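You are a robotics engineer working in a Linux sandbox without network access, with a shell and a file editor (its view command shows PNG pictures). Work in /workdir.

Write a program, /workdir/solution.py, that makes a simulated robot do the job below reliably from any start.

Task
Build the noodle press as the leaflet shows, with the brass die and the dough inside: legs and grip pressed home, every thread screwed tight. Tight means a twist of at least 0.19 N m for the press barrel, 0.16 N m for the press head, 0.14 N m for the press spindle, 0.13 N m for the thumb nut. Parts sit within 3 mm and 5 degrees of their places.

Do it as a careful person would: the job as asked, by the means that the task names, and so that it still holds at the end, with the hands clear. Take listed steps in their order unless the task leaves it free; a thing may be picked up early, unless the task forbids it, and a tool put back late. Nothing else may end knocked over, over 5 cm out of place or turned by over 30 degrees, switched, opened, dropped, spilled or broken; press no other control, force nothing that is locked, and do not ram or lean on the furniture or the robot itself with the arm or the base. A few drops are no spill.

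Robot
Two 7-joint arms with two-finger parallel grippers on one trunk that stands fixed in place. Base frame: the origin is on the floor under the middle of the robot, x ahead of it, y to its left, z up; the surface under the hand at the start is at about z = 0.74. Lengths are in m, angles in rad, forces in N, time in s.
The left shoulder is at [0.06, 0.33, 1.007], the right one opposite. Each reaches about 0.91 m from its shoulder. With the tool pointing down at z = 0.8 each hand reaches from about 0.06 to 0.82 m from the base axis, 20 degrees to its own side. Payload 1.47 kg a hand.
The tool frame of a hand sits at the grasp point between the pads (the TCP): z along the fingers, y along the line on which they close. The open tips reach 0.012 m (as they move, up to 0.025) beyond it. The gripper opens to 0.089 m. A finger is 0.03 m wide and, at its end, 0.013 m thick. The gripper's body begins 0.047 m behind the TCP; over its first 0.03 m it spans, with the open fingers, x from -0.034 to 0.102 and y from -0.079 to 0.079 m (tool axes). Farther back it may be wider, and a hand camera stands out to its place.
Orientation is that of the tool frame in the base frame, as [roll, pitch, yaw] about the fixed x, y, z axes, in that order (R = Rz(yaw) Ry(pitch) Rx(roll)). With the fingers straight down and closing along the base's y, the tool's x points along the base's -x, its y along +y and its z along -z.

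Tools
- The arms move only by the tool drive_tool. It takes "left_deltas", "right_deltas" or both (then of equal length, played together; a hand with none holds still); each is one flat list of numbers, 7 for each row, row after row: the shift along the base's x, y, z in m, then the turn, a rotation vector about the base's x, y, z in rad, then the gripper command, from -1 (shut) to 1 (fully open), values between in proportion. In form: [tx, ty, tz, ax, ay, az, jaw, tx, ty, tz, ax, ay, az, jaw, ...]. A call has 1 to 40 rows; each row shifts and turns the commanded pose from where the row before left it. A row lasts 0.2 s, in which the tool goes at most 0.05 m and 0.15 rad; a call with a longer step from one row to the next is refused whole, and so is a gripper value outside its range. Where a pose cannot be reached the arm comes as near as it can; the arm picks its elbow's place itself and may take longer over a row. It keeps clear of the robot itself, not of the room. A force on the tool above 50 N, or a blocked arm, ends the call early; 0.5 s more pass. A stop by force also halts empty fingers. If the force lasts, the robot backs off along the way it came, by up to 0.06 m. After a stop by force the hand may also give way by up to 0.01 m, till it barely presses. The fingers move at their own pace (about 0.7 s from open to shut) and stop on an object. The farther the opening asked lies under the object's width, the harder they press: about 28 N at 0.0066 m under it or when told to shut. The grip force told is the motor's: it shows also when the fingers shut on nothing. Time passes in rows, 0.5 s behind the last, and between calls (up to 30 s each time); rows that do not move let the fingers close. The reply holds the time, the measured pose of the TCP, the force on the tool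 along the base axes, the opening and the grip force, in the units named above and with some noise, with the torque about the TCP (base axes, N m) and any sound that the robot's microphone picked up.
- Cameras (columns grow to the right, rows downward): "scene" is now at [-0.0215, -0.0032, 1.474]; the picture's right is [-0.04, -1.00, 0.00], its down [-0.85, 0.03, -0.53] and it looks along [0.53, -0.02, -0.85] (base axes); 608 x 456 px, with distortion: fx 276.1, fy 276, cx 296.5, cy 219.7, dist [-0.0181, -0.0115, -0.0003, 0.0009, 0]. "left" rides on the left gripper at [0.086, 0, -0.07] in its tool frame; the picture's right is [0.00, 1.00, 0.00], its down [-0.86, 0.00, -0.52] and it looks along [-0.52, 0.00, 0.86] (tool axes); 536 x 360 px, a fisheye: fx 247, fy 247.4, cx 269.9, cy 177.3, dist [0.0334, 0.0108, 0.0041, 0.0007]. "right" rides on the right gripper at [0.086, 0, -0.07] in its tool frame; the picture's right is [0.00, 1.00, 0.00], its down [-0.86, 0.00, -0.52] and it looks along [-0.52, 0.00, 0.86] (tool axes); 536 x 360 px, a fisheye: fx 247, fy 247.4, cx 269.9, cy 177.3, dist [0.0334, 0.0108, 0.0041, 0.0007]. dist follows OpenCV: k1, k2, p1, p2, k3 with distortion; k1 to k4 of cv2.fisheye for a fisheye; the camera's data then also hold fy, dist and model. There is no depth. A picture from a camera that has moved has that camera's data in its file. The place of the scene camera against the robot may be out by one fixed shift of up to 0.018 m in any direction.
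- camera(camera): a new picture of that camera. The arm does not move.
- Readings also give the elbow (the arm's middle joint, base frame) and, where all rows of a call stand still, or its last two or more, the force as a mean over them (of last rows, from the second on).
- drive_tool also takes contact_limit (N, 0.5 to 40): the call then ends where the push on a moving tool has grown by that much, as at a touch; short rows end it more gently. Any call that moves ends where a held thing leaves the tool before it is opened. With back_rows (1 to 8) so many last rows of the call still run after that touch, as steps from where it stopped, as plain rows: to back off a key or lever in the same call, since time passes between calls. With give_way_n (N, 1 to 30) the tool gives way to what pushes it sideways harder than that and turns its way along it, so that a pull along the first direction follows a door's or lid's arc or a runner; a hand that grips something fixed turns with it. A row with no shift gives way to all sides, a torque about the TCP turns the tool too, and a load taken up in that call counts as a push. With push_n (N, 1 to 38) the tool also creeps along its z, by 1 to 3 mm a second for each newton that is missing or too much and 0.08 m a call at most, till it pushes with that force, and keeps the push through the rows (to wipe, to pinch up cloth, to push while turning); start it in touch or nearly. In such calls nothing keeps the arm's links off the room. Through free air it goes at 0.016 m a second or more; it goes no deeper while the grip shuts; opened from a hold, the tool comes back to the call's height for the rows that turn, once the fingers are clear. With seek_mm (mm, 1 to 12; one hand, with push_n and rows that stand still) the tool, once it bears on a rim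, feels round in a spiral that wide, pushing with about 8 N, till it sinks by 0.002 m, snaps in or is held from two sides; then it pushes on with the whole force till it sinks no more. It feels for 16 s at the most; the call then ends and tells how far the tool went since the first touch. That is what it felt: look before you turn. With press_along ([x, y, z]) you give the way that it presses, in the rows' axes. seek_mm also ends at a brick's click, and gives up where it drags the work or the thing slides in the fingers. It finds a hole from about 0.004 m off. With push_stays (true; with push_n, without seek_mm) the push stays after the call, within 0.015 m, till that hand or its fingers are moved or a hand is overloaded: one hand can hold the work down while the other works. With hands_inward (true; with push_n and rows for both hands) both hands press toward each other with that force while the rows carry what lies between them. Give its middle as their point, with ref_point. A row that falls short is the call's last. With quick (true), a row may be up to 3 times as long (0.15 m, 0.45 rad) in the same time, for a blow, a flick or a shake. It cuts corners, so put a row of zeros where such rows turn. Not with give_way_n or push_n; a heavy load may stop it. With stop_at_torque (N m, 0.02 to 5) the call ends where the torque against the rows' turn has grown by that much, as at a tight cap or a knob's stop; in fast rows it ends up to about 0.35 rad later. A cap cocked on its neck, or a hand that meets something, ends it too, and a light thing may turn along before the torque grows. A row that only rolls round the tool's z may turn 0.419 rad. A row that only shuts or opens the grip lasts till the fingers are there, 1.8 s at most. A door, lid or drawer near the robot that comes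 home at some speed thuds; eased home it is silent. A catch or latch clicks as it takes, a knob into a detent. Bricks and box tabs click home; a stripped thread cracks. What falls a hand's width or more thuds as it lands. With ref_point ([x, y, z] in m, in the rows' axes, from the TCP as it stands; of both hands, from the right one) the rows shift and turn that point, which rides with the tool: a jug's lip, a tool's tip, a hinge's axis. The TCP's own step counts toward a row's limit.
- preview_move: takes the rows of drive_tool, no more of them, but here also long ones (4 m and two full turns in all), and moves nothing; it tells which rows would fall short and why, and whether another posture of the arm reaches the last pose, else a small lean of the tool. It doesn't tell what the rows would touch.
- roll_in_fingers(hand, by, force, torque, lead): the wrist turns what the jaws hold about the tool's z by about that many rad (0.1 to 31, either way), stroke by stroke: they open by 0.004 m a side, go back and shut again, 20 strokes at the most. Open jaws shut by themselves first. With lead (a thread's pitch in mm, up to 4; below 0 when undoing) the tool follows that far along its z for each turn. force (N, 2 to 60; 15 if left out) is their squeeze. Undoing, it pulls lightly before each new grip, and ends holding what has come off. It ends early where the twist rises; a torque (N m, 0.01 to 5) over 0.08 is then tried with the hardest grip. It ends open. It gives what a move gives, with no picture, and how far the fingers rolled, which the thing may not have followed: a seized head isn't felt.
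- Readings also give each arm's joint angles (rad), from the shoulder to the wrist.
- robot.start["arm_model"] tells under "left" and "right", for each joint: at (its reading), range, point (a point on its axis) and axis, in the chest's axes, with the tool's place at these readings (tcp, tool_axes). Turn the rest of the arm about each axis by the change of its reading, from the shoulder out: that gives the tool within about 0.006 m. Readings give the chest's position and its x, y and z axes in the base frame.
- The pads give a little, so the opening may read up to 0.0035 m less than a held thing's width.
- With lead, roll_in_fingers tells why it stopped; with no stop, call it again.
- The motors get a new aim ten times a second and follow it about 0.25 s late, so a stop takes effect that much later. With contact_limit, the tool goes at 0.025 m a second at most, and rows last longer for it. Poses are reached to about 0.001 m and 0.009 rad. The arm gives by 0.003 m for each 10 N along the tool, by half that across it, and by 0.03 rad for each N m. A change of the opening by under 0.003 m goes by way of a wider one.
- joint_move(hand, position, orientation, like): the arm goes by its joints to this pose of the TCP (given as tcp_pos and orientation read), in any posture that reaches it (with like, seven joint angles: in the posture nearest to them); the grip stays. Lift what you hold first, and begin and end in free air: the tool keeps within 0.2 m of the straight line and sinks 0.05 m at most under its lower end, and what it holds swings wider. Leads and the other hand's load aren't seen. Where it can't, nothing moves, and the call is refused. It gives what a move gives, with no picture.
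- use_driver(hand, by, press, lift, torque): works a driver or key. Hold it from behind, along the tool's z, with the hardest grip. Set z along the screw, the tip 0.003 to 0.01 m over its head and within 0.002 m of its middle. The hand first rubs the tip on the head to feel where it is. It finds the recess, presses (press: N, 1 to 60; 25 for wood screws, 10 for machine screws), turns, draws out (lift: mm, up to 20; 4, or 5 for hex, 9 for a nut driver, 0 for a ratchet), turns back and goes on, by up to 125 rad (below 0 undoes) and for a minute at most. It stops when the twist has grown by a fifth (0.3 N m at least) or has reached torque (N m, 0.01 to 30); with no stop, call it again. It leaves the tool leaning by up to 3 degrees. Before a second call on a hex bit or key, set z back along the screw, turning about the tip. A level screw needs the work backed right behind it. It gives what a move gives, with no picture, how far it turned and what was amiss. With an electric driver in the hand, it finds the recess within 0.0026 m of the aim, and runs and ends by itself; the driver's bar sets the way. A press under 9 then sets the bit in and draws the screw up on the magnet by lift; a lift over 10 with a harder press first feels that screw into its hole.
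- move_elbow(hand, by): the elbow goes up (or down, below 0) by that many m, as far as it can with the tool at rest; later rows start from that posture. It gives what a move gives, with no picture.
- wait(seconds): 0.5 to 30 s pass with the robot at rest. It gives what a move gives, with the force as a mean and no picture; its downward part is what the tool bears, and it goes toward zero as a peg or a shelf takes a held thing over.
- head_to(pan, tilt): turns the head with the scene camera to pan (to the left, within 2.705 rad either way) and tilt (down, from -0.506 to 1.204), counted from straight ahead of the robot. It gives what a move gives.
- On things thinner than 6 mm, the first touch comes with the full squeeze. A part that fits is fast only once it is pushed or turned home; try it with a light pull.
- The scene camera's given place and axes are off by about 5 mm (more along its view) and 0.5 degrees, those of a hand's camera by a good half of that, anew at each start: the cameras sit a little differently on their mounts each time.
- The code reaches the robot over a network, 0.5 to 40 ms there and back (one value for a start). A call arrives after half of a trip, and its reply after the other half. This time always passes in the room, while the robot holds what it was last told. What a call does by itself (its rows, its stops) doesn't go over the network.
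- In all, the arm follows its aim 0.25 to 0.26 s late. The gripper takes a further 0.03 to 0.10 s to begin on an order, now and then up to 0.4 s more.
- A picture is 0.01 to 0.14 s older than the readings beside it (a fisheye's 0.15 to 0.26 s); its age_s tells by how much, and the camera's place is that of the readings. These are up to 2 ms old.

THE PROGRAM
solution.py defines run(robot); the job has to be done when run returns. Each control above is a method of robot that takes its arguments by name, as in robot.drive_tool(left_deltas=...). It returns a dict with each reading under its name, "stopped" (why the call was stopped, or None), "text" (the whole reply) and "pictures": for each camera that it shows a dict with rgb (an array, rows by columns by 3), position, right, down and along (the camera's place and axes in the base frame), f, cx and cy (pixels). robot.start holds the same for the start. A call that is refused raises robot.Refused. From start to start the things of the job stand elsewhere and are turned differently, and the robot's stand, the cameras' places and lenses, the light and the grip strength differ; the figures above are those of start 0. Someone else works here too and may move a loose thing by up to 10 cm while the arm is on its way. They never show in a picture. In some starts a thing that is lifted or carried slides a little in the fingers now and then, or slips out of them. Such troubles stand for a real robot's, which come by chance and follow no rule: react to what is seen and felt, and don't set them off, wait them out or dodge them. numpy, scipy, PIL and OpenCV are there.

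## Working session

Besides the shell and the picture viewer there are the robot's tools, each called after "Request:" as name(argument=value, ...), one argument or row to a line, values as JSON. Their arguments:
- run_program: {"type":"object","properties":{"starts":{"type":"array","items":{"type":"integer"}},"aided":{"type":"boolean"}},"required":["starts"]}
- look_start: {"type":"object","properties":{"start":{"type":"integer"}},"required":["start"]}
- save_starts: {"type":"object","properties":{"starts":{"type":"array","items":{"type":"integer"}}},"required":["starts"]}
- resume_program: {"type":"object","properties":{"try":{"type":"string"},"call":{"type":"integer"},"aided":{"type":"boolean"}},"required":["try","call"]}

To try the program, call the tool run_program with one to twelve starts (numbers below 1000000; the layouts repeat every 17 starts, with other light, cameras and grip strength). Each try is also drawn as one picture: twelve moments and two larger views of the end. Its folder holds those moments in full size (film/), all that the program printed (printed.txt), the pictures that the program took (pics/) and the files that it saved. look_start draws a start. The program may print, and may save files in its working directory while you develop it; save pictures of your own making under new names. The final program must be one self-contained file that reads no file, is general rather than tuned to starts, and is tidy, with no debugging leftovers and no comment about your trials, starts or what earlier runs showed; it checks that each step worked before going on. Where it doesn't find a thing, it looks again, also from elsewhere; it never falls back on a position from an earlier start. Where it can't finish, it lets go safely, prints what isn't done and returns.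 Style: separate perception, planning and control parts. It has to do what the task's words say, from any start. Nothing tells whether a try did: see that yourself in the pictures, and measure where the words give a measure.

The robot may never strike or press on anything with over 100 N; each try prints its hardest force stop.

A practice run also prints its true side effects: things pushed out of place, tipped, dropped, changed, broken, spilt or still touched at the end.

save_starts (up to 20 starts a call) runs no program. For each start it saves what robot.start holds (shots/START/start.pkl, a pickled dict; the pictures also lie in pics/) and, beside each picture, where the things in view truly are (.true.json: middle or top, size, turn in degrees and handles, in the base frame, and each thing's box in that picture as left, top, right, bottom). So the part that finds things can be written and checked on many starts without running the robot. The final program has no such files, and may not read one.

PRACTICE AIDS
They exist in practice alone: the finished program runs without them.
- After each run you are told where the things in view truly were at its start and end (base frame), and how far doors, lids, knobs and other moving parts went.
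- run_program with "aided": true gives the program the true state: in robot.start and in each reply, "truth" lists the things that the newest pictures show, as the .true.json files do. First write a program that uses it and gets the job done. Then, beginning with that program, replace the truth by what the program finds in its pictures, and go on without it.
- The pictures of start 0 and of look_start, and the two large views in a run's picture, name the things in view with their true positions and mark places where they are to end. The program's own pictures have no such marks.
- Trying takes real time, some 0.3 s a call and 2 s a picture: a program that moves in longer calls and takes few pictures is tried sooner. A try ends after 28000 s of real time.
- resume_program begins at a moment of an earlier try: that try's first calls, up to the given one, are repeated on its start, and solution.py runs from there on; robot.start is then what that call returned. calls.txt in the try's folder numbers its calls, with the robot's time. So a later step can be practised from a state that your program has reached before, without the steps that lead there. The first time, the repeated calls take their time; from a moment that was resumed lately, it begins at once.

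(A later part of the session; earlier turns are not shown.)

```bash
cd /workdir && ls && wc -l src/* devtail.py vt.py && cat src/00_head.py src/10_models.py
```

```text
__pycache__
devlib.py
devtail.py
e1.py
geo.py
kin.py
m1.png
m2.png
mk.sh
pics
runs
shots
side.py
solution.py
src
start0
t1.py
truths.py
vt.py
   93 src/00_head.py
  218 src/10_models.py
  235 src/20_vision.py
  110 src/40_plan.py
   98 src/50_arm.py
   29 devtail.py
   51 vt.py
  834 total
"""Builds the noodle press of the leaflet with two arms.

The file has four parts:
  MODELS      the shapes of the parts and of the hand
  PERCEPTION  finds the parts in the hand cameras' pictures and measures their poses
  PLANNING    chooses hands, grasps and arm postures that keep clear of the other things
  CONTROL     moves the arms, carries out the leaflet's steps and checks each one

Lengths are in m and angles in rad; the outlines of the parts are given in mm.
"""
import math

import cv2
import numpy as np
from scipy import ndimage
from scipy.spatial.transform import Rotation

MM = 0.001
UP = np.array([0.0, 0.0, 1.0])
HANDS = ("left", "right")


def turn(vector):
    """The rotation matrix of a rotation vector."""
    return cv2.Rodrigues(np.asarray(vector, float))[0]


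def rotvec(matrix):
    return Rotation.from_matrix(matrix).as_rotvec()


def yaw_turn(angle):
    return turn(angle * UP)


def unit(vector):
    vector = np.asarray(vector, float)
    return vector / (np.linalg.norm(vector, axis=-1, keepdims=True) + 1e-12)


def wrap(angle, period=2 * math.pi):
    return (angle + period / 2) % period - period / 2


def swing(a, b):
    """The least rotation that takes direction a to direction b."""
    axis = np.cross(a, b)
    if np.linalg.norm(axis) < 1e-9:
        return np.eye(3) if np.dot(a, b) > 0 else turn(math.pi * unit(np.cross(a, [0.6, 0.8, 0.1])))
    return turn(unit(axis) * math.atan2(np.linalg.norm(axis), np.dot(a, b)))


class Pose:
    """A place p and an orientation R."""

    def __init__(self, p=(0.0, 0.0, 0.0), R=None):
        self.p = np.array(p, float)
        self.R = np.eye(3) if R is None else np.array(R, float)

    def __matmul__(self, other):
        return Pose(self.p + self.R @ other.p, self.R @ other.R)

    def inverse(self):
        return Pose(-self.R.T @ self.p, self.R.T)

    def apply(self, points):
        return np.asarray(points, float) @ self.R.T + self.p

    def local(self, points):
        return (np.asarray(points, float) - self.p) @ self.R

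    def shifted(self, shift):
        return Pose(self.p + shift, self.R)

    def raised(self, height):
        return Pose(self.p + height * UP, self.R)

    def turned(self, rotation, about):
        return Pose(about + rotation @ (self.p - about), rotation @ self.R)

    @property
    def axis(self):
        return self.R[:, 2]

    @property
    def yaw(self):
        return math.atan2(self.R[1, 0], self.R[0, 0])

    @property
    def tilt(self):
        return math.acos(np.clip(self.R[2, 2], -1, 1))


# ======================================================================================
# MODELS
# ======================================================================================

class Lathe:
    """A turned solid: a closed outline of (radius, height) in mm, counter-clockwise.

    A corner with a third number shows as an edge in pictures, with that weight.
    """

    def __init__(self, outline, at=(0.0, 0.0)):
        self.outline = np.array([corner[:2] for corner in outline], float) * MM
        self.weights = [corner[2] if len(corner) > 2 else 0 for corner in outline]
        self.at = np.array(at, float) * MM
        radius, (low, high) = self.outline[:, 0].max(), np.sort(self.outline[:, 1])[[0, -1]]
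        self.low, self.high = np.r_[self.at - radius, low], np.r_[self.at + radius, high]

    def contains(self, points, margin):
        """Which points lie at least that deep inside."""
        cell = 0.1 * MM
        mirrored = np.vstack([self.outline, self.outline[::-1] * [-1, 1]])
        shift = np.array([self.outline[:, 0].max(), -self.low[2]]) + MM
        section = np.zeros(((self.high[2] + shift[1] + MM) / cell).astype(int).item() * np.array([1, 0])
                           + np.array([0, int(2 * shift[0] / cell)]), np.uint8)
        for half in np.split(mirrored, 2):
            cv2.fillPoly(section, [np.round((half + shift) / cell).astype(np.int32)], 1)
        depth = cv2.distanceTransform(section, cv2.DIST_L2, 5) * cell
        column = (np.hypot(*(points[..., :2] - self.at).T).T + shift[0]) / cell
        row = (points[..., 2] + shift[1]) / cell
        return depth[np.clip(row, 0, len(depth) - 1).astype(int),
                     np.clip(column, 0, depth.shape[1] - 1).astype(int)] > margin

    def edges(self, spacing):
        """Points, tangents and weights along the marked corners."""
        for (radius, height), weight in zip(self.outline, self.weights):
            if weight:
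                count = max(12, int(2 * math.pi * radius / spacing))
                angle = np.arange(count) * 2 * math.pi / count
                cos, sin, one = np.cos(angle), np.sin(angle), np.ones(count)
                yield (np.c_[self.at[0] + radius * cos, self.at[1] + radius * sin, height * one],
                       np.c_[-sin, cos, 0 * one], weight * one)

    def flanks(self, spacing):
        """Rows (x, y, radius, height, slope) along the outer sides, for their outlines."""
        for (r0, z0), (r1, z1) in zip(self.outline, np.roll(self.outline, -1, axis=0)):
            if z1 - z0 > 2.5 * MM:
                count = max(1, int((z1 - z0 - MM) / spacing))
                for share in (np.arange(count) + 0.5) / count:
                    yield (*self.at, r0 + share * (r1 - r0), z0 + share * (z1 - z0), (r1 - r0) / (z1 - z0))

    def surface(self, spacing):
        """Points and outward normals all over the solid."""
        for start, end in zip(self.outline, np.roll(self.outline, -1, axis=0)):
            length = np.linalg.norm(end - start)
            if length < 1e-6 or max(start[0], end[0]) == 0:
                continue
            outward, upward = (end - start)[::-1] * [1, -1] / length
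            rings = max(1, round(length / spacing))
            for share in (np.arange(rings) + 0.5) / rings:
                radius, height = start + share * (end - start)
                count = max(3, round(2 * math.pi * radius * length / rings / spacing ** 2))
                angle = (np.arange(count) + share * 7) * 2 * math.pi / count
                cos, sin, one = np.cos(angle), np.sin(angle), np.ones(count)
                yield (np.c_[self.at[0] + radius * cos, self.at[1] + radius * sin, height * one],
                       np.c_[outward * cos, outward * sin, upward * one])


class Block:
    """A box between two corners in mm, turned by yaw about the part's axis; or a box-shaped hole."""

    def __init__(self, low, high, yaw=0.0, hole=False, weight=1.0):
        self.start, self.end = np.array(low, float) * MM, np.array(high, float) * MM
        self.R, self.hole, self.weight = yaw_turn(yaw), hole, weight
        corners = np.array([np.where([i & 1, i & 2, i & 4], self.end, self.start) for i in range(8)]) @ self.R.T
        self.low, self.high = corners.min(0), corners.max(0)

    def contains(self, points, margin):
        local = points @ self.R
        return ((local > self.start + margin) & (local < self.end - margin)).all(-1)

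    def edges(self, spacing):
        for axis in range(3):
            length = self.end[axis] - self.start[axis]
            count = max(1, int(length / spacing))
            for corner in range(8):
                if not corner >> axis & 1:
                    points = np.tile(np.where([corner & 1, corner & 2, corner & 4], self.end, self.start), (count, 1))
                    points[:, axis] += (np.arange(count) + 0.5) / count * length
                    yield points @ self.R.T, np.tile(self.R[:, axis], (count, 1)), np.full(count, self.weight)

    def flanks(self, spacing):
        return ()

    def surface(self, spacing):
        if self.hole:
            return
        counts = np.maximum(1, np.round((self.end - self.start) / spacing)).astype(int)
        lines = [a + (np.arange(n) + 0.5) / n * (b - a) for a, b, n in zip(self.start, self.end, counts)]
        for axis in range(3):
            for sign, level in ((-1, self.start), (1, self.end)):
                grid = np.meshgrid(*[level[i] if i == axis else lines[i] for i in range(3)])
                points = np.stack(grid, -1).reshape(-1, 3)
                yield points @ self.R.T, np.tile(sign * self.R[:, axis], (len(points), 1))


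class Shape:
    """A part's solid, with its origin in the middle of its foot and z along its axis."""

    def __init__(self, name, colour, solids, period=0.0):
        self.name, self.colour, self.solids = name, colour, solids
        self.period = period    # the turn about z after which it looks alike; 0 for a round part
        self.low = np.min([solid.low for solid in solids], 0)
        self.high = np.max([solid.high for solid in solids], 0)
        self.height = self.high[2]
        self.middle = np.array([0, 0, self.height / 2]) if period < 6 else (self.low + self.high) / 2
        self.cell = max(0.4 * MM, (self.high - self.low).max() / 260)
        self.spacing = float(np.clip((self.high - self.low).max() / 60, 1.3 * MM, 6 * MM))
        self._voxels = None
        self._samples = {}

    def inside(self, points):
        if self._voxels is None:
            self._voxels = self._fill()
        index = ((points - self.low) / self.cell + 1).astype(np.int32)
        return self._voxels[tuple(np.clip(index[..., i], 0, self._voxels.shape[i] - 1) for i in range(3))]

    def _fill(self):
        counts = np.ceil((self.high - self.low) / self.cell).astype(int) + 2
        lines = [self.low[i] + (np.arange(counts[i], dtype=np.float32) - 0.5) * self.cell for i in range(3)]
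        voxels = np.zeros(counts, bool)
        margin = 0.7 * self.cell
        for solid in self.solids:
            box = tuple(slice(*np.searchsorted(lines[i], [solid.low[i] - MM, solid.high[i] + MM])) for i in range(3))
            points = np.stack(np.meshgrid(*[lines[i][box[i]] for i in range(3)], indexing="ij"), -1)
            if getattr(solid, "hole", False):
                voxels[box] &= ~solid.contains(points, -margin)
            else:
                voxels[box] |= solid.contains(points, margin)
        return voxels

    def samples(self, coarse=1):
        """Edge points, tangents, weights, the number of each one's edge, and flank rows."""
        if coarse not in self._samples:
            spacing = self.spacing * coarse
            edges = [edge for solid in self.solids for edge in solid.edges(spacing)]
            points, tangents, weights = (np.concatenate(column) for column in zip(*edges))
            numbers = np.concatenate([np.full(len(edge[0]), i) for i, edge in enumerate(edges)])
            free = ~self.inside(points)
            flanks = np.array([row for solid in self.solids for row in solid.flanks(spacing)]).reshape(-1, 5)
            self._samples[coarse] = points[free], tangents[free], weights[free], numbers[free], flanks
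        return self._samples[coarse]

    def surface(self):
        """Points and outward normals all over the part."""
        if "surface" not in self._samples:
            patches = [patch for solid in self.solids for patch in solid.surface(2 * self.spacing)]
            points, normals = (np.concatenate(column) for column in zip(*patches))
            free = ~self.inside(points + normals * MM)
            self._samples["surface"] = points[free], normals[free]
        return self._samples["surface"]

    def hides(self, points, eye, skip=1.0 * MM):
        """Which points, in the part's frame, its solid hides from the eye."""
        ways = unit(eye - points)
        with np.errstate(divide="ignore", invalid="ignore"):
            near, far = np.sort([(self.low - points) / ways, (self.high - points) / ways], axis=0)
        enter = np.maximum(np.nanmax(near, 1), skip)
        leave = np.minimum(np.nanmin(far, 1), np.linalg.norm(eye - points, axis=1))
        hidden, through = np.zeros(len(points), bool), leave > enter
        if through.any():
            lengths = (leave - enter)[through]
            shares = np.linspace(0, 1, int(np.clip(lengths.max() / (1.2 * MM), 4, 70)), dtype=np.float32)
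            steps = (enter[through, None] + lengths[:, None] * shares).astype(np.float32)
            rays = points[through, None].astype(np.float32) + steps[..., None] * ways[through, None].astype(np.float32)
            hidden[through] = self.inside(rays).any(1)
        return hidden


THIRDS = [i * 2 * math.pi / 3 for i in range(3)]
LEG_CIRCLE = 73.0
LEG_PLACES = [(LEG_CIRCLE * math.cos(a), LEG_CIRCLE * math.sin(a)) for a in THIRDS]
CRANK_ARM = 64.0
CUP = [(0, 0), (23.3, 0, 1), (23.3, 18, 1), (21.3, 18, 1), (21.3, 3, 0.3), (0, 3)]

BASE = Shape("base", "red", [
    Lathe([(0, 0), (92, 0, 0.3), (92, 6, 1), (45, 9, 0.4), (45, 13, 0.6), (41, 13, 1), (41, 9, 0.4), (0, 9)]),
    *[Lathe([(5, 5), (12, 5), (12, 8, 0.5), (11, 26, 1), (5, 26, 1.5)], at) for at in LEG_PLACES]], THIRDS[1])
LEG = Shape("leg", "brass", [Lathe([
    (0, 0), (4.5, 0, 1), (4.5, 14), (9, 14, 1), (9, 19, 0.3), (7.5, 20), (7.5, 69), (9, 70), (9, 75, 1.5),
    (3.5, 75, 0.5), (3.5, 87), (2.3, 89.5, 1), (0, 89.5)])])
DISH = Shape("dish", "steel", [Lathe([(0, 0), (40, 0, 0.3), (52, 26, 1), (50.5, 26), (39, 2, 0.6), (0, 2)])])
COLLAR = Shape("collar", "brass", [
    Lathe([(19, 0, 0.5), (33, 0, 0.5), (33, 8, 1), (27, 8, 0.3), (27, 17, 1), (24, 17, 1), (24, 6, 0.3), (19, 6, 1)]),
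    *[Block((31, -5.5, 0), (65, 5.5, 7), a, weight=0.7) for a in THIRDS],
    *[Lathe([(4, 0, 0.3), (10, 0, 0.5), (10, 8, 1), (4, 8, 1.5)], at) for at in LEG_PLACES]], THIRDS[1])
DIE = Shape("brass die", "brass", [Lathe(CUP)])
STEEL_DIE = Shape("steel die", "steel", [Lathe(CUP)])
BARREL = Shape("barrel", "brass", [Lathe([
    (28, 0, 1), (31, 0, 1), (31, 13, 1), (27, 16, 0.5), (27, 75, 1), (24, 75, 1), (24, 11, 0.5), (28, 11)])])
DOUGH = Shape("dough", "white", [Lathe([(0, 0), (17, 0, 1), (19.5, 3), (19.5, 36), (17, 40, 1), (0, 40)])])
PISTON = Shape("piston", "brass", [Lathe([
    (0, 0), (23.3, 0, 1), (23.3, 12, 1), (8, 12, 0.5), (8, 27, 1), (6, 28), (0, 28)])])
HEAD = Shape("head", "brass", [Lathe([
    (28, 0, 1), (31, 0, 1), (31, 16, 1), (16, 17, 0.5), (16, 35, 1), (6.5, 35, 1.5), (6.5, 11, 1), (28, 11)])])
SPINDLE = Shape("spindle", "steel", [
    Lathe([(0, 0), (5.5, 0, 0.5), (5.5, 56), (14, 56, 1), (14, 70, 1), (3, 70), (3, 93, 1), (0, 93)]),
    Block((-5, -5, 69), (5, 5, 80), weight=0.7)], math.pi / 2)
CRANK = Shape("crank", "brass", [
    Block((-11, -11, 0), (11, 11, 11)), Block((10, -6, 0), (70, 6, 11)),
    Block((-5.4, -5.4, 0), (5.4, 5.4, 11), hole=True),
    Lathe([(0, 10), (3.8, 10), (3.8, 11, 0.5), (3.8, 27), (2.8, 29, 1), (0, 29)], (CRANK_ARM, 0))], 2 * math.pi)
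NUT = Shape("thumb nut", "black", [Lathe([(3.2, 0, 0.5), (8, 0, 1), (8, 4), (12.6, 4, 1), (12.6, 16, 1), (3.2, 16, 1)])])
GRIP = Shape("grip", "wood", [Lathe([
    (4, 0, 1), (9, 0, 1), (11, 24, 0.3), (7, 33, 0.6), (0, 33), (0, 19), (4, 19)])])
RACK = Shape("rack", "wood", [Block((-30, -135, 0), (30, 135, 30))], math.pi)
BOARD = Shape("board", "green", [Block((-175, -430, 0), (175, 430, 10))], math.pi)
```

```bash
cd /workdir && cat src/20_vision.py
```

```text
# ======================================================================================
# PERCEPTION
# ======================================================================================

def tip_reach(opening):
    """How far the fingertips reach beyond the TCP at this opening."""
    return float(np.interp(opening, [0, 0.012, 0.025, 0.04, 0.055, 0.07, 0.089],
                           [0.0252, 0.0253, 0.0251, 0.0241, 0.0222, 0.0187, 0.0122]))


def finger_boxes(opening):
    """Boxes (low corner, high corner) of the fingers and the gripper's body, in the tool frame."""
    tip, inner = tip_reach(opening), opening / 2
    one_side = [((-0.0155, inner, tip - 0.046), (0.0155, inner + 0.0075, tip)),
                ((-0.009, inner, tip - 0.046), (0.009, inner + 0.013, tip - 0.008)),
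                ((-0.015, inner + 0.001, -0.06), (0.015, inner + 0.036, tip - 0.044))]
    boxes = [(np.array(low), np.array(high)) for low, high in one_side]
    boxes += [(np.array([low[0], -high[1], low[2]]), np.array([high[0], -low[1], high[2]])) for low, high in boxes]
    return boxes + [(np.array([-0.034, -0.058, -0.16]), np.array([0.036, 0.058, -0.045]))]


class Mount:
    """The correction of a hand camera's given pose, in the camera's own axes."""

    def __init__(self):
        self.fix = Pose()


class View:
    """One picture of a hand camera."""

    def __init__(self, picture, tool, opening, mount):
        self.rgb, self.tool, self.opening, self.mount = picture["rgb"], tool, opening, mount
        axes = np.array([picture["right"], picture["down"], picture["along"]]).T
        self.given = Pose(picture["position"], Rotation.from_matrix(axes).as_matrix())
        self.focal = np.array([picture["f"], picture["fy"]])
        self.centre = np.array([picture["cx"], picture["cy"]])
        self.dist = np.array(picture["dist"])
        self.size = np.array(self.rgb.shape[1::-1])
        # Brightness and two colour differences, on a scale on which shade counts little.
        red, green, blue = np.moveaxis(np.sqrt(self.rgb.astype(np.float32) + 6), 2, 0)
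        self.tone = np.dstack([0.3 * red + 0.55 * green + 0.15 * blue,
                               cv2.GaussianBlur(0.9 * (red - green), None, 0.6),
                               cv2.GaussianBlur(0.6 * ((red + green) / 2 - blue), None, 0.6)])

    @property
    def camera(self):
        return self.given @ self.mount.fix

    def _bend(self, angle):
        square = angle * angle
        k = self.dist
        return 1 + square * (k[0] + square * (k[1] + square * (k[2] + square * k[3])))

    def project(self, points):
        local = self.camera.local(points)
        off = np.hypot(local[..., 0], local[..., 1]) + 1e-12
        angle = np.minimum(np.arctan2(off, local[..., 2]), 1.5)
        return local[..., :2] * (angle * self._bend(angle) / off)[..., None] * self.focal + self.centre

    def rays(self, pixels):
        flat = (np.asarray(pixels, float) - self.centre) / self.focal
        bent = np.linalg.norm(flat, axis=-1, keepdims=True) + 1e-12
        angle = bent
        for _ in range(8):
            angle = bent / self._bend(angle)
        return np.concatenate([flat / bent * np.sin(angle), np.cos(angle)], -1) @ self.camera.R.T

    def on_level(self, pixels, height):
        """Where the rays of these pixels meet the level at that height."""
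        rays, eye = self.rays(pixels), self.camera.p
        return eye + rays * ((height - eye[2]) / np.minimum(rays[..., 2:], -1e-3))

    def sees(self, points, border=4):
        """Which points lie in the picture and are not behind the hand."""
        pixels = self.project(points)
        seen = ((pixels > border) & (pixels < self.size - 1 - border)).all(-1)
        seen &= np.linalg.norm((pixels - self.centre) / self.focal, axis=-1) < 1.08
        eye = self.tool.local(self.camera.p)
        ways = self.tool.local(points) - eye
        ways[np.abs(ways) < 1e-9] = 1e-9
        for low, high in finger_boxes(self.opening):
            a, b = (low - 0.0007 - eye) / ways, (high + 0.0007 - eye) / ways
            enter, leave = np.minimum(a, b).max(-1), np.maximum(a, b).min(-1)
            seen &= ~((enter < leave) & (enter < 1) & (leave > 0))
        return seen

    def sample(self, image, pixels):
        pixels = pixels.astype(np.float32)
        return cv2.remap(image, pixels[..., 0], pixels[..., 1], cv2.INTER_LINEAR, borderMode=cv2.BORDER_REPLICATE)


class Body:
    """A part at a pose."""

    def __init__(self, shape, pose, covers=()):
        self.shape, self.pose = shape, pose
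        self.covers = list(covers)      # other bodies that may hide some of it
        self.support = 0.0              # how well the pictures bear the pose out, 0 to 1

    @property
    def middle(self):
        return self.pose.apply(self.shape.middle)

    @property
    def top(self):
        return self.pose.apply([0, 0, self.shape.height])

    def points(self):
        return self.pose.apply(self.shape.surface()[0])

    def visible(self, view, local):
        """Which of these points of the part the view shows."""
        points = self.pose.apply(local)
        seen = view.sees(points)
        eye = view.camera.p
        for body in [self] + self.covers:
            if seen.any():
                seen[seen] = ~body.shape.hides(body.pose.local(points[seen]), body.pose.local(eye))
        return seen

    def outline(self, view, coarse=1):
        """The points, tangents, weights and edge numbers of the edges that the view shows, in the part's frame."""
        points, tangents, weights, numbers, flanks = self.shape.samples(coarse)
        eye = self.pose.local(view.camera.p)
        x, y, radius, height, slope = flanks.T
        cos = (radius + slope * (eye[2] - height)) / (np.hypot(eye[0] - x, eye[1] - y) + 1e-9)
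        grazed = np.abs(cos) < 0.98
        x, y, radius, height, slope, cos = (column[grazed] for column in (x, y, radius, height, slope, cos))
        for side in (-1, 1):
            angle = np.arctan2(eye[1] - y, eye[0] - x) + side * np.arccos(cos)
            out = np.c_[np.cos(angle), np.sin(angle)]
            points = np.vstack([points, np.c_[x + radius * out[:, 0], y + radius * out[:, 1], height]])
            tangents = np.vstack([tangents, unit(np.c_[slope[:, None] * out, np.ones(len(x))])])
            weights, numbers = np.r_[weights, np.ones(len(x))], np.r_[numbers, -1 - np.flatnonzero(grazed)]
        seen = self.visible(view, points)
        return points[seen], tangents[seen], weights[seen], numbers[seen]


EDGE_LEVEL = 0.16       # a step in tone per pixel that counts as half an edge


def edge_strength(step):
    return step ** 2 / (step ** 2 + EDGE_LEVEL ** 2)


class Match:
    """The picture's edges next to a body's outline."""

    def __init__(self, view, body, outline, reach):
        local, tangents, weights, self.numbers = outline
        self.points = body.pose.apply(local)
        pixels = view.project(self.points)
        step = 1e-4
        slopes = (view.project(self.points[:, None] + step * np.eye(3)) - pixels[:, None]) / step
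        along = np.einsum("nk,nkp->np", tangents @ body.pose.R.T, slopes)
        length = np.linalg.norm(along, axis=1) * body.shape.spacing
        along = unit(along)
        normals = np.c_[-along[:, 1], along[:, 0]]
        self.pixels, self.normals = pixels, normals
        self.slopes = np.einsum("nkp,np->nk", slopes, normals)     # pixels across the edge for a shift in space
        self.weights = weights * np.minimum(length, 3.0) / 3.0

        offsets = np.arange(-2.5 * reach - 1.5, 2.5 * reach + 1.6, 0.5)
        across = pixels[:, None] + offsets[:, None] * normals[:, None]
        tone = sum(view.sample(view.tone, across + side * along[:, None]) for side in (-1, 0, 1)) / 3
        steps = np.linalg.norm(tone[:, 3:] - tone[:, :-3], axis=2) / 1.5
        before, here, after = steps[:, :-2], steps[:, 1:-1], steps[:, 2:]
        peaks = (here >= before) & (here > after)
        where = offsets[1:-4] + 1.25 + 0.25 * (before - after) / np.minimum(before - 2 * here + after, -1e-6) * peaks
        strength = peaks * edge_strength(here)
        odds = strength * (0.5 + np.sqrt(here)) * np.exp(-0.5 * (where / reach) ** 2)
        total = odds.sum(1)
        self.offsets = (odds * where).sum(1) / (total + 1e-9)
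        self.trust = total / (total + 0.35)
        self.agreement = (strength * np.exp(-0.5 * (where / 0.8) ** 2)).max(1)


def stiffness(shift, spin, axes=np.eye(3)):
    """The weight matrix that ties a pose to its guess, from the spreads expected along and about these axes."""
    basis = np.kron(np.eye(2), axes)
    return basis @ np.diag(1 / np.r_[shift, spin] ** 2) @ basis.T


STANDING = stiffness([0.02, 0.02, 1e-5], [1e-4, 1e-4, 0.3])
NEARLY_STANDING = stiffness([0.02, 0.02, 0.002], [0.03, 0.03, 0.3])
FREE = stiffness([0.01, 0.01, 0.005], [0.3, 0.3, 0.3])
MOUNT_TIE = stiffness([0.004] * 3, [0.006] * 3)


def refine(jobs, reaches=(4, 3, 2, 1.5, 1, 1, 0.8), mounts=(), coarse=1):
    """Fits poses, and camera mounts if given, to the pictures' edges.

    A job is (body, views, tie); the tie holds the body's middle and orientation near those it came with.
    """
    guesses = [(body.middle, body.pose.R) for body, _, _ in jobs]
    size = 6 * (len(jobs) + len(mounts))
    outlines = {}
    for round_, reach in enumerate(reaches):
        matrix, pull = np.zeros((size, size)), np.zeros(size)
        for i, ((body, views, tie), (middle, R)) in enumerate(zip(jobs, guesses)):
            own = np.arange(6 * i, 6 * i + 6)
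            matrix[np.ix_(own, own)] += tie
            pull[own] += tie @ np.r_[middle - body.middle, rotvec(R @ body.pose.R.T)]
            agreed = expected = 0.0
            for k, view in enumerate(views):
                if round_ % 3 == 0:
                    outlines[i, k] = body.outline(view, coarse)
                if len(outlines[i, k][0]) < 4:
                    continue
                match = Match(view, body, outlines[i, k], reach)
                agreed += match.weights @ match.agreement
                expected += match.weights.sum()
                rows, columns = np.c_[match.slopes, np.cross(match.points - body.middle, match.slopes)], own
                if view.mount in mounts:
                    camera, j = view.camera, len(jobs) + mounts.index(view.mount)
                    rows = np.c_[rows, -match.slopes @ camera.R,
                                 -np.cross(match.points - camera.p, match.slopes) @ camera.R]
                    columns = np.r_[own, np.arange(6 * j, 6 * j + 6)]
                weights = match.weights * match.trust / max(0.6, reach / 2) ** 2
                matrix[np.ix_(columns, columns)] += rows.T @ (rows * weights[:, None])
                pull[columns] += rows.T @ (weights * match.offsets)
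            body.support = agreed / (expected + 3.0)
        for j, mount in enumerate(mounts, len(jobs)):
            matrix[6 * j:6 * j + 6, 6 * j:6 * j + 6] += MOUNT_TIE
            pull[6 * j:6 * j + 6] -= MOUNT_TIE @ np.r_[mount.fix.p, rotvec(mount.fix.R)]
        steps = np.linalg.solve(matrix, pull).reshape(-1, 6)
        for (body, _, _), step in zip(jobs, steps):
            if not body.shape.period:
                step[3:] -= body.pose.axis * (step[3:] @ body.pose.axis)
            body.pose = body.pose.turned(turn(step[3:]), body.middle).shifted(step[:3])
        for mount, step in zip(mounts, steps[len(jobs):]):
            mount.fix = mount.fix @ Pose(step[:3], turn(step[3:]))
```

```bash
cd /workdir && cat src/40_plan.py src/50_arm.py devtail.py mk.sh vt.py
```

```text
# ======================================================================================
# PLANNING
# ======================================================================================

DOWN = np.diag([-1.0, 1.0, -1.0])      # fingers down, closing along y, the camera on the robot's side


def pointing_down(yaw):
    """The tool's orientation with the fingers down and the camera looking toward that bearing."""
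    return yaw_turn(yaw) @ DOWN


class Kinematics:
    """An arm's joints. Postures are sought with the elbow up, in line with the hand, so it stays off the walls."""

    def __init__(self, start, hand):
        model = start["arm_model"][hand]
        self.zero, self.limits = np.array(model["at"]), np.array(model["range"])
        self.points, self.axes = np.array(model["point"]), unit(model["axis"])
        self.tool = Pose(model["tcp"], Rotation.from_matrix(np.array(model["tool_axes"]).T).as_matrix())
        self.chest = Pose(start["chest position"], np.array(start["chest axes"]).T)
        self.shoulder = self.chest.apply(self.points[0])

    def forward(self, angles):
        """The tool's pose, and each joint's place and axis."""
        R, p = self.chest.R, self.chest.p
        points, axes = np.empty((7, 3)), np.empty((7, 3))
        for i in range(7):
            points[i], axes[i] = R @ self.points[i] + p, R @ self.axes[i]
            R = R @ turn(self.axes[i] * (angles[i] - self.zero[i]))
            p = points[i] - R @ self.points[i]
        return Pose(p, R) @ self.tool, points, axes

    def _first_guess(self, pose):
        wrist = pose.apply([0, 0, -0.2]) - self.shoulder
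        bearing = math.atan2(wrist[1], wrist[0]) * np.sign(self.axes[0][2])
        stretch = np.clip((np.hypot(*wrist[:2]) - 0.25) / 0.45, 0, 1)
        angles = np.array([bearing, 1.3 * stretch - 0.4, 0, 2.7 - 1.6 * stretch, 0, 0.8 + 0.4 * stretch, 0])
        tool, _, axes = self.forward(angles)
        angles[6] = rotvec(swing(pose.axis, tool.axis) @ pose.R @ tool.R.T) @ axes[6]
        return angles

    def solve(self, pose, near=None):
        """The joint angles for a pose, or None where it is out of easy reach.

        With near, the posture follows on from that one, so the wrist does not unwind on the way.
        """
        angles = self._first_guess(pose) if near is None else np.array(near, float)
        free = [0, 1, 3, 4, 5, 6]
        for _ in range(40):
            tool, points, axes = self.forward(angles)
            error = np.r_[pose.p - tool.p, 0.3 * cv2.Rodrigues(pose.R @ tool.R.T)[0].ravel()]
            if np.abs(error).max() < 2e-4:
                break
            jacobian = np.r_[np.cross(axes, tool.p - points).T, 0.3 * axes.T][:, free]
            step = jacobian.T @ np.linalg.solve(jacobian @ jacobian.T + 2e-4 * np.eye(6), error)
            angles[free] += step / max(1, np.abs(step).max() / 0.5)
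        else:
            return None
        if near is None:
            angles[6] = wrap(angles[6])
        margins = np.array([0.1, 0.1, 0.1, 0.06, 0.1, 0.1, 0.12])
        within = (angles > self.limits[:, 0] + margins).all() and (angles < self.limits[:, 1] - margins).all()
        return angles if within and angles[3] > 0.75 else None


def hand_boxes(opening):
    """Boxes round the whole hand with its camera, in the tool frame."""
    return finger_boxes(opening) + [(np.array([0.03, -0.025, -0.14]), np.array([0.104, 0.025, -0.048])),
                                    (np.array([-0.05, -0.05, -0.29]), np.array([0.05, 0.05, -0.16]))]


def box_distance(points, low, high):
    return np.linalg.norm(np.maximum(np.maximum(low - points, points - high), 0), axis=1)


def box_corners(low, high):
    return np.array([np.where([i & 1, i & 2, i & 4], high, low) for i in range(8)])


class World:
    """What is known of the table and the things on it."""

    def __init__(self, table, board, shoulders):
        self.table, self.board = table, board
        self.things = []
        angle, height = (grid.ravel() for grid in np.meshgrid(np.arange(0, 6.28, 0.3), np.arange(0.74, 1.1, 0.02)))
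        self.fixed = np.vstack([np.c_[x + 0.085 * np.cos(angle), y + 0.085 * np.sin(angle), height]
                                for x, y, _ in shoulders])

    def on_board(self, points, margin=0.0):
        local = self.board.pose.local(points)[..., :2]
        return (np.abs(local) < self.board.shape.high[:2] - margin).all(-1)

    def floor(self, points):
        """The height of the board or table under these points."""
        return np.where(self.on_board(points), self.board.top[2], self.table)

    def cloud(self, without=()):
        return np.vstack([self.fixed] + [body.points() for body in self.things if body not in without])

    def clearance(self, tool, opening, cloud):
        """The least distance from the hand to the cloud's points, and its least height over the table or board."""
        local = tool.local(cloud[np.abs(cloud - tool.p).max(1) < 0.32])
        boxes = hand_boxes(opening)
        gap = min(box_distance(local, low, high).min(initial=1.0) for low, high in boxes)
        corners = tool.apply(np.vstack([box_corners(low, high) for low, high in boxes]))
        return gap, (corners[:, 2] - np.where(self.on_board(corners, -0.004), self.board.top[2], self.table)).min()


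# ======================================================================================
# CONTROL
# ======================================================================================

WIDEST = 0.089


class Trouble(Exception):
    """A step did not go as planned."""


class Dropped(Trouble):
    """The held part is no longer in the fingers."""


class Link:
    """The robot, with its newest readings."""

    def __init__(self, robot):
        self.robot, self.readings = robot, robot.start

    def call(self, control, **arguments):
        reply = getattr(self.robot, control)(**arguments)
        if "time" in reply:
            self.readings = reply
        return reply


class Arm:
    """One arm with its gripper and camera."""

    def __init__(self, link, hand):
        self.link, self.hand = link, hand
        self.kinematics = Kinematics(link.robot.start, hand)
        self.mount = Mount()
        self.asked = self.opening      # the opening that the fingers were last told
        self.load = None               # the body in the fingers

    def read(self, name):
        return np.array(self.link.readings[f"{self.hand}_{name}"], float)

    @property
    def pose(self):
        return Pose(self.read("tcp_pos"), Rotation.from_euler("xyz", self.read("orientation")).as_matrix())

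    @property
    def opening(self):
        return float(self.read("opening"))

    @property
    def angles(self):
        return self.read("joint angles")

    def drive(self, steps, **options):
        """Plays rows of (shift, turn); gives the reason of a stop, or None."""
        jaw = float(np.clip(2 * self.asked / WIDEST - 1, -1, 1))
        for first in range(0, len(steps), 40):
            rows = [float(value) for step in steps[first:first + 40] for value in (*step, jaw)]
            stopped = self.link.call("drive_tool", **{f"{self.hand}_deltas": rows}, **options)["stopped"]
            if stopped:
                return stopped
        return None

    def steps_through(self, poses, speed=1.0):
        """Rows along straight legs through these poses, starting and ending gently."""
        poses = [self.pose] + list(poses)
        shifts = [b.p - a.p for a, b in zip(poses, poses[1:])]
        turns = [rotvec(b.R @ a.R.T) for a, b in zip(poses, poses[1:])]
        marks = np.r_[0, np.cumsum([max(np.linalg.norm(s) / 0.047, np.linalg.norm(t) / 0.14, 1e-6) / speed
                                    for s, t in zip(shifts, turns)])]
        ramp = int(np.clip(math.ceil(2.2 * math.sqrt(marks[-1] * speed)), 1, 4))
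        pace = np.convolve(np.ones(math.ceil(marks[-1])), np.hanning(ramp + 2)[1:-1])
        steps, last = [], poses[0]
        for mark in np.cumsum(pace) / pace.sum() * marks[-1]:
            leg = min(np.searchsorted(marks, mark, "right"), len(shifts)) - 1
            share = (mark - marks[leg]) / (marks[leg + 1] - marks[leg])
            pose = Pose(poses[leg].p + share * shifts[leg], turn(share * turns[leg]) @ poses[leg].R)
            steps.append(np.r_[pose.p - last.p, rotvec(pose.R @ last.R.T)])
            last = pose
        return steps

    def glide(self, *poses, speed=1.0, rest=1):
        return self.drive(self.steps_through(poses, speed) + [np.zeros(6)] * rest)

    def swing_to(self, pose, angles):
        """Goes to a pose by the joints, which also puts the elbow back up."""
        return self.link.call("joint_move", hand=self.hand, position=pose.p.tolist(), like=angles.tolist(),
                              orientation=Rotation.from_matrix(pose.R).as_euler("xyz").tolist())["stopped"]

    def set_opening(self, width):
        self.asked = float(np.clip(width, 0, WIDEST))
        return self.drive([np.zeros(6)])

    def look(self):
        picture = self.link.call("camera", camera=self.hand)["pictures"][self.hand]
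        return View(picture, self.pose, self.opening, self.mount)


# ---- dev helpers
import time,pickle,traceback
T0=time.time()
np.set_printoptions(precision=4,suppress=True,linewidth=200)
def log(*a):
    with open('log.txt','a') as f: print(*a,file=f)
NAMES={'press base':BASE,'noodle dish':DISH,'three-armed collar':COLLAR,'brass die':DIE,'rice dough':DOUGH,'piston':PISTON,'crank':CRANK,'press leg':LEG,'press barrel':BARREL,'press head':HEAD,'press spindle':SPINDLE,'thumb nut':NUT,'wooden grip':GRIP,'steel die':STEEL_DIE}
def true_body(t):
    sh=NAMES[t['name']]; yaw=math.radians(t['yaw']); c=np.array(t['centre'])
    if sh in (BASE,COLLAR): yaw+=math.pi/2
    R=yaw_turn(yaw); mid=(sh.low+sh.high)/2
    return Body(sh,Pose(c-R@mid,R))
def true_world(robot,arms):
    T=robot.start['truth']; legs=sorted([t['centre'] for t in T if t['name']=='press leg'],key=lambda c:c[1])
    m=np.array(legs[1]); yaw=math.atan2(legs[2][1]-legs[0][1],legs[2][0]-legs[0][0])-math.pi/2; R=yaw_turn(yaw)
    w=World(0.74,Body(BOARD,Pose((m+R@[-0.12,-0.31,0])*[1,1,0]+[0,0,0.74],R)),[a.kinematics.shoulder for a in arms.values()])
    w.things=[true_body(t) for t in T if t['name'] in NAMES]+[Body(RACK,Pose((m+R@[0,-0.035,0])*[1,1,0]+[0,0,0.75],R))]
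    y,z=(g.ravel() for g in np.meshgrid(np.arange(-0.45,0.06,0.01),np.arange(0,0.28,0.01)))
    y2,x2,z2=(g.ravel() for g in np.meshgrid(np.arange(0.45,0.6,0.02),np.arange(-0.2,0.25,0.02),np.arange(0,0.09,0.02)))
    w.fixed=np.vstack([w.fixed,w.board.pose.apply(np.c_[0.23+0.3*z,y,z]),w.board.pose.apply(np.c_[x2,y2,z2])])
    return w
def show(a,tag=''):
    l=a.link.readings; h=a.hand
    log(tag,'t',l['time'],'p',l[h+'_tcp_pos'],'F',l.get(h+'_mean force') or l[h+'_contact_force'],'T',l[h+'_ft_torque'],'w',l[h+'_opening'],'g',l[h+'_gripper_force'],'|',said(l))
def said(l):
    return ' | '.join(x.split('; the commanded')[0] for x in l['text'].split('\n') if not x.startswith(('time','left_','right_','chest','head pan','left joints','right joints')))
def st(link,*names):
    for t in link.readings['truth']:
        if t['name'] in names: log('   TRUE',t['name'],t['centre'],t['yaw'],t['tilt'],t['foot_top_z'])
#!/bin/bash
# mk.sh experiment.py : sources + dev helpers + experiment
cd /workdir; cat src/*.py devtail.py "$@" > solution.py; python3 -m py_compile solution.py && date
"""dev tools on top of the sources"""
import glob,json,pickle,re,sys,time
exec(''.join(open(f).read() for f in sorted(glob.glob('/workdir/src/[0-3]*.py'))))
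np.set_printoptions(precision=4,suppress=True,linewidth=160)
DOWN=np.array([[-1.,0,0],[0,1,0],[0,0,-1]])
CAMPOSE=Pose([0.086,0,-0.07],np.array([[0,1,0],[-0.8558,0,-0.5173],[-0.5173,0,0.8558]]).T)
def loadview(f,mount,opening=0.089):
    f=f[:-4] if f.endswith('.png') else f
    p=json.load(open(f+'.json')); p['rgb']=cv2.imread(f+'.png')[:,:,::-1].copy()
    v=View(p,Pose(),opening,mount); v.tool=v.given@CAMPOSE.inverse(); v.name=f; return v
def overlay(v,bodies,centre=None,half=None,size=400,gain=1.3,draw=True):
    b=bodies[0]; c=v.project(b.middle if centre is None else np.array(centre))
    if half is None:
        pp=v.project(b.points()); half=max(12,np.abs(pp-c).max()*1.15)
    s=size/(2*half)
    M=np.array([[-s,0,size/2+s*c[0]],[0,-s,size/2+s*c[1]]])
    im=cv2.warpAffine(np.clip(v.rgb[:,:,::-1]*gain,0,255).astype(np.uint8),M,(size,size),flags=cv2.INTER_CUBIC)
    for b in bodies if draw else ():
        pts=b.outline(v)[0]
        for q in v.project(b.pose.apply(pts))@M[:,:2].T+M[:,2]:
            cv2.circle(im,(int(q[0]*16),int(q[1]*16)),12,(255,0,255),-1,cv2.LINE_AA,4)
    return im
def sheet(ims,f='/workdir/m1.png',n=5):
    ims=list(ims)
    while len(ims)%n and len(ims)>n: ims.append(ims[0]*0)
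    cv2.imwrite(f,np.vstack([np.hstack(ims[i:i+n]) for i in range(0,len(ims),n)]))
def tune(pairs,reach=1.2):
    """per circle: suggested radius and height changes from the residuals of (body,view) pairs"""
    acc={}
    sh=pairs[0][0].shape
    names=[]
    for si,so in enumerate(sh.solids):
        if isinstance(so,Lathe): names+=[(f'L({r*1e3:.1f},{z*1e3:.1f})',so.at) for (r,z),w in zip(so.outline,so.weights) if w]
        else: names+=[(None,None)]*12
    fl=sh.samples()[4]
    for b,v in pairs:
        o=b.outline(v)
        if len(o[0])<4: continue
        m=Match(v,b,o,reach); sl=m.slopes@b.pose.R
        for i,n in enumerate(m.numbers):
            if n>=0:
                key,at=names[n]
                if key is None: continue
            else: at=fl[-1-n,:2]; key=f'F r={fl[-1-n,2]*1e3:.0f} z~{round(fl[-1-n,3]*100)*10}'
            rad=unit(o[0][i,:2]-at)
            acc.setdefault(key,[]).append((sl[i,:2]@rad,sl[i,2],m.offsets[i],m.trust[i],m.agreement[i]))
    for k,a in acc.items():
        a=np.array(a); J=a[:,:2]*1e-3; w=a[:,3]
        if k[0]=='F': J[:,1]=0
        x=np.linalg.solve(J.T@(J*w[:,None])+np.eye(2)*0.5,J.T@(w*a[:,2]))
        print(f'   {k:20s} n={len(a):4d} dr={x[0]:+.2f} dz={x[1]:+.2f} agree={a[:,4].mean():.2f}')
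```

```bash
cd /workdir && cat t1.py e1.py; ls runs runs/010_start16 | head -60
```

```text
from vt import *
m=Mount()
V=[loadview(f,m) for f in sorted(glob.glob('runs/009_start5/pics/*left.png'))[1:]]
b=Body(BASE,Pose([0.53,0.02,0.75],yaw_turn(0)))
c=Body(COLLAR,Pose([0.48,0.21,0.75],yaw_turn(0)))
d=Body(DISH,Pose([0.48,0.37,0.75],yaw_turn(0)))
t=time.time()
refine([(b,V,STANDING),(c,V,STANDING)],reaches=(5,5,4,3,3,2,2,1.5,1.5,1,1,1),mounts=[m]); print(time.time()-t)
print(m.fix.p,rotvec(m.fix.R))
for x in (b,c):
    print(x.shape.name,x.pose.p,x.pose.yaw,x.support); tune([(x,v) for v in V])
sheet([overlay(v,[b],size=480) for v in V[:4]]+[overlay(v,[c],size=480) for v in V[4:]],n=4)
CAMDIR=np.array([-0.5173,0,0.8558]); CAM=np.array([0.086,0,-0.07])
def run(robot):
    link=Link(robot); arms={h:Arm(link,h) for h in HANDS}; w=true_world(robot,arms)
    b=w.things[0].pose.p
    case={(0.48,0.07):0,(0.476,0.017):1,(0.53,0.02):2,(0.43,0.02):3,(0.38,0.02):4}[(round(b[0],3),round(b[1],3))]
    h='left' if case in(2,3) else 'right'; a=arms[h]; o=arms['right' if h=='left' else 'left']
    park=Pose([0.33,0.38*(1 if o.hand=='left' else -1),1.12],pointing_down(np.pi)); o.swing_to(park,o.kinematics.solve(park))
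    if case==4:
        rng=np.random.default_rng(0); P=Pose([0.45,0,0.9],pointing_down(2.0)); a.swing_to(P,a.kinematics.solve(P))
        def err(tag,P): log(tag,link.readings['time'],(a.pose.p-P.p)*1000,rotvec(a.pose.R@P.R.T)*1000)
        for k in range(12):
            d=rng.normal(size=3)*[0.04,0.04,0.015]*(1 if k%2 else 0.3); Q=Pose(P.p+d,pointing_down(2+rng.normal()*0.3*(k%2)))
            a.glide(Q,rest=k//6+1); err('glide',Q)
            if k%3==0:
                link.call('wait',seconds=0.5); err('  wait',Q)
            for j in range(2):
                a.glide(Q); err('  again',Q)
        log(a.angles)
        for Q in ([0.3,-0.35,0.9],[0.6,-0.4,0.9],[0.45,0,1.0],[0.3,-0.2,0.9],[0.45,0,1.0],[0.55,-0.4,0.9],[0.45,0,1.0]):
            Q=Pose(Q,pointing_down(2.5)); a.glide(Q); err('far',Q); log(a.angles,a.kinematics.solve(Q))
        return
    shapes={0:[BASE,DIE,PISTON,HEAD,NUT,GRIP],1:[BASE,BARREL,CRANK,DOUGH,GRIP,DIE],2:[BASE,COLLAR,DISH,SPINDLE,LEG],3:[BASE,COLLAR,DISH,SPINDLE,LEG]}[case]
    cloud=w.cloud(); idx=[]
    for sh in shapes:
        body=[t for t in w.things if t.shape is sh][-1]
        for tilt,yaws in ((0,(1.7,3.2,4.7)),(0.45,(0.9,-1.3)),(0.75,(1.6,-0.7))):
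            for y0 in yaws:
                found=None
                for dist in np.arange(0.135,0.26,0.015)+(0.05 if sh is BASE else 0):
                    for dy in (0,0.3,-0.3,0.6,-0.6,0.9,-0.9):
                        R=yaw_turn(y0+dy)@turn([0,-tilt,0])@DOWN
                        P=Pose(body.middle-R@CAMDIR*dist-R@CAM,R)
                        if min(min(w.clearance(P.raised(z),0.089,cloud)) for z in(0,0.02,0.05,0.09))<0.012: continue
                        H=Pose([P.p[0],P.p[1],0.93],R); q=a.kinematics.solve(H)
                        if q is None or abs(q[4])>1.6 or a.kinematics.solve(P,q) is None: continue
                        found=P,H,q; break
                    if found: break
                if not found: continue
                P,H,q=found
                try:
                    a.swing_to(H,q); a.glide(P,rest=3); a.look(); idx.append(sh.name); a.glide(H,rest=0)
                except robot.Refused as e: log('refused',str(e)[:100])
    pickle.dump(dict(idx=idx,truth=robot.start['truth'],hand=h),open('idx.pkl','wb'))
runs:
002_start15
003_start0
004_start0
005_start0
006_start0
007_start0
008_start1
008_start15
008_start6
008_start9
009_start12
009_start13
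009_start16
009_start5
010_start1
010_start12
010_start16
010_start3
010_start5

runs/010_start16:
calls.txt
film
film.png
idx.pkl
pics
printed.txt
solution.py
```

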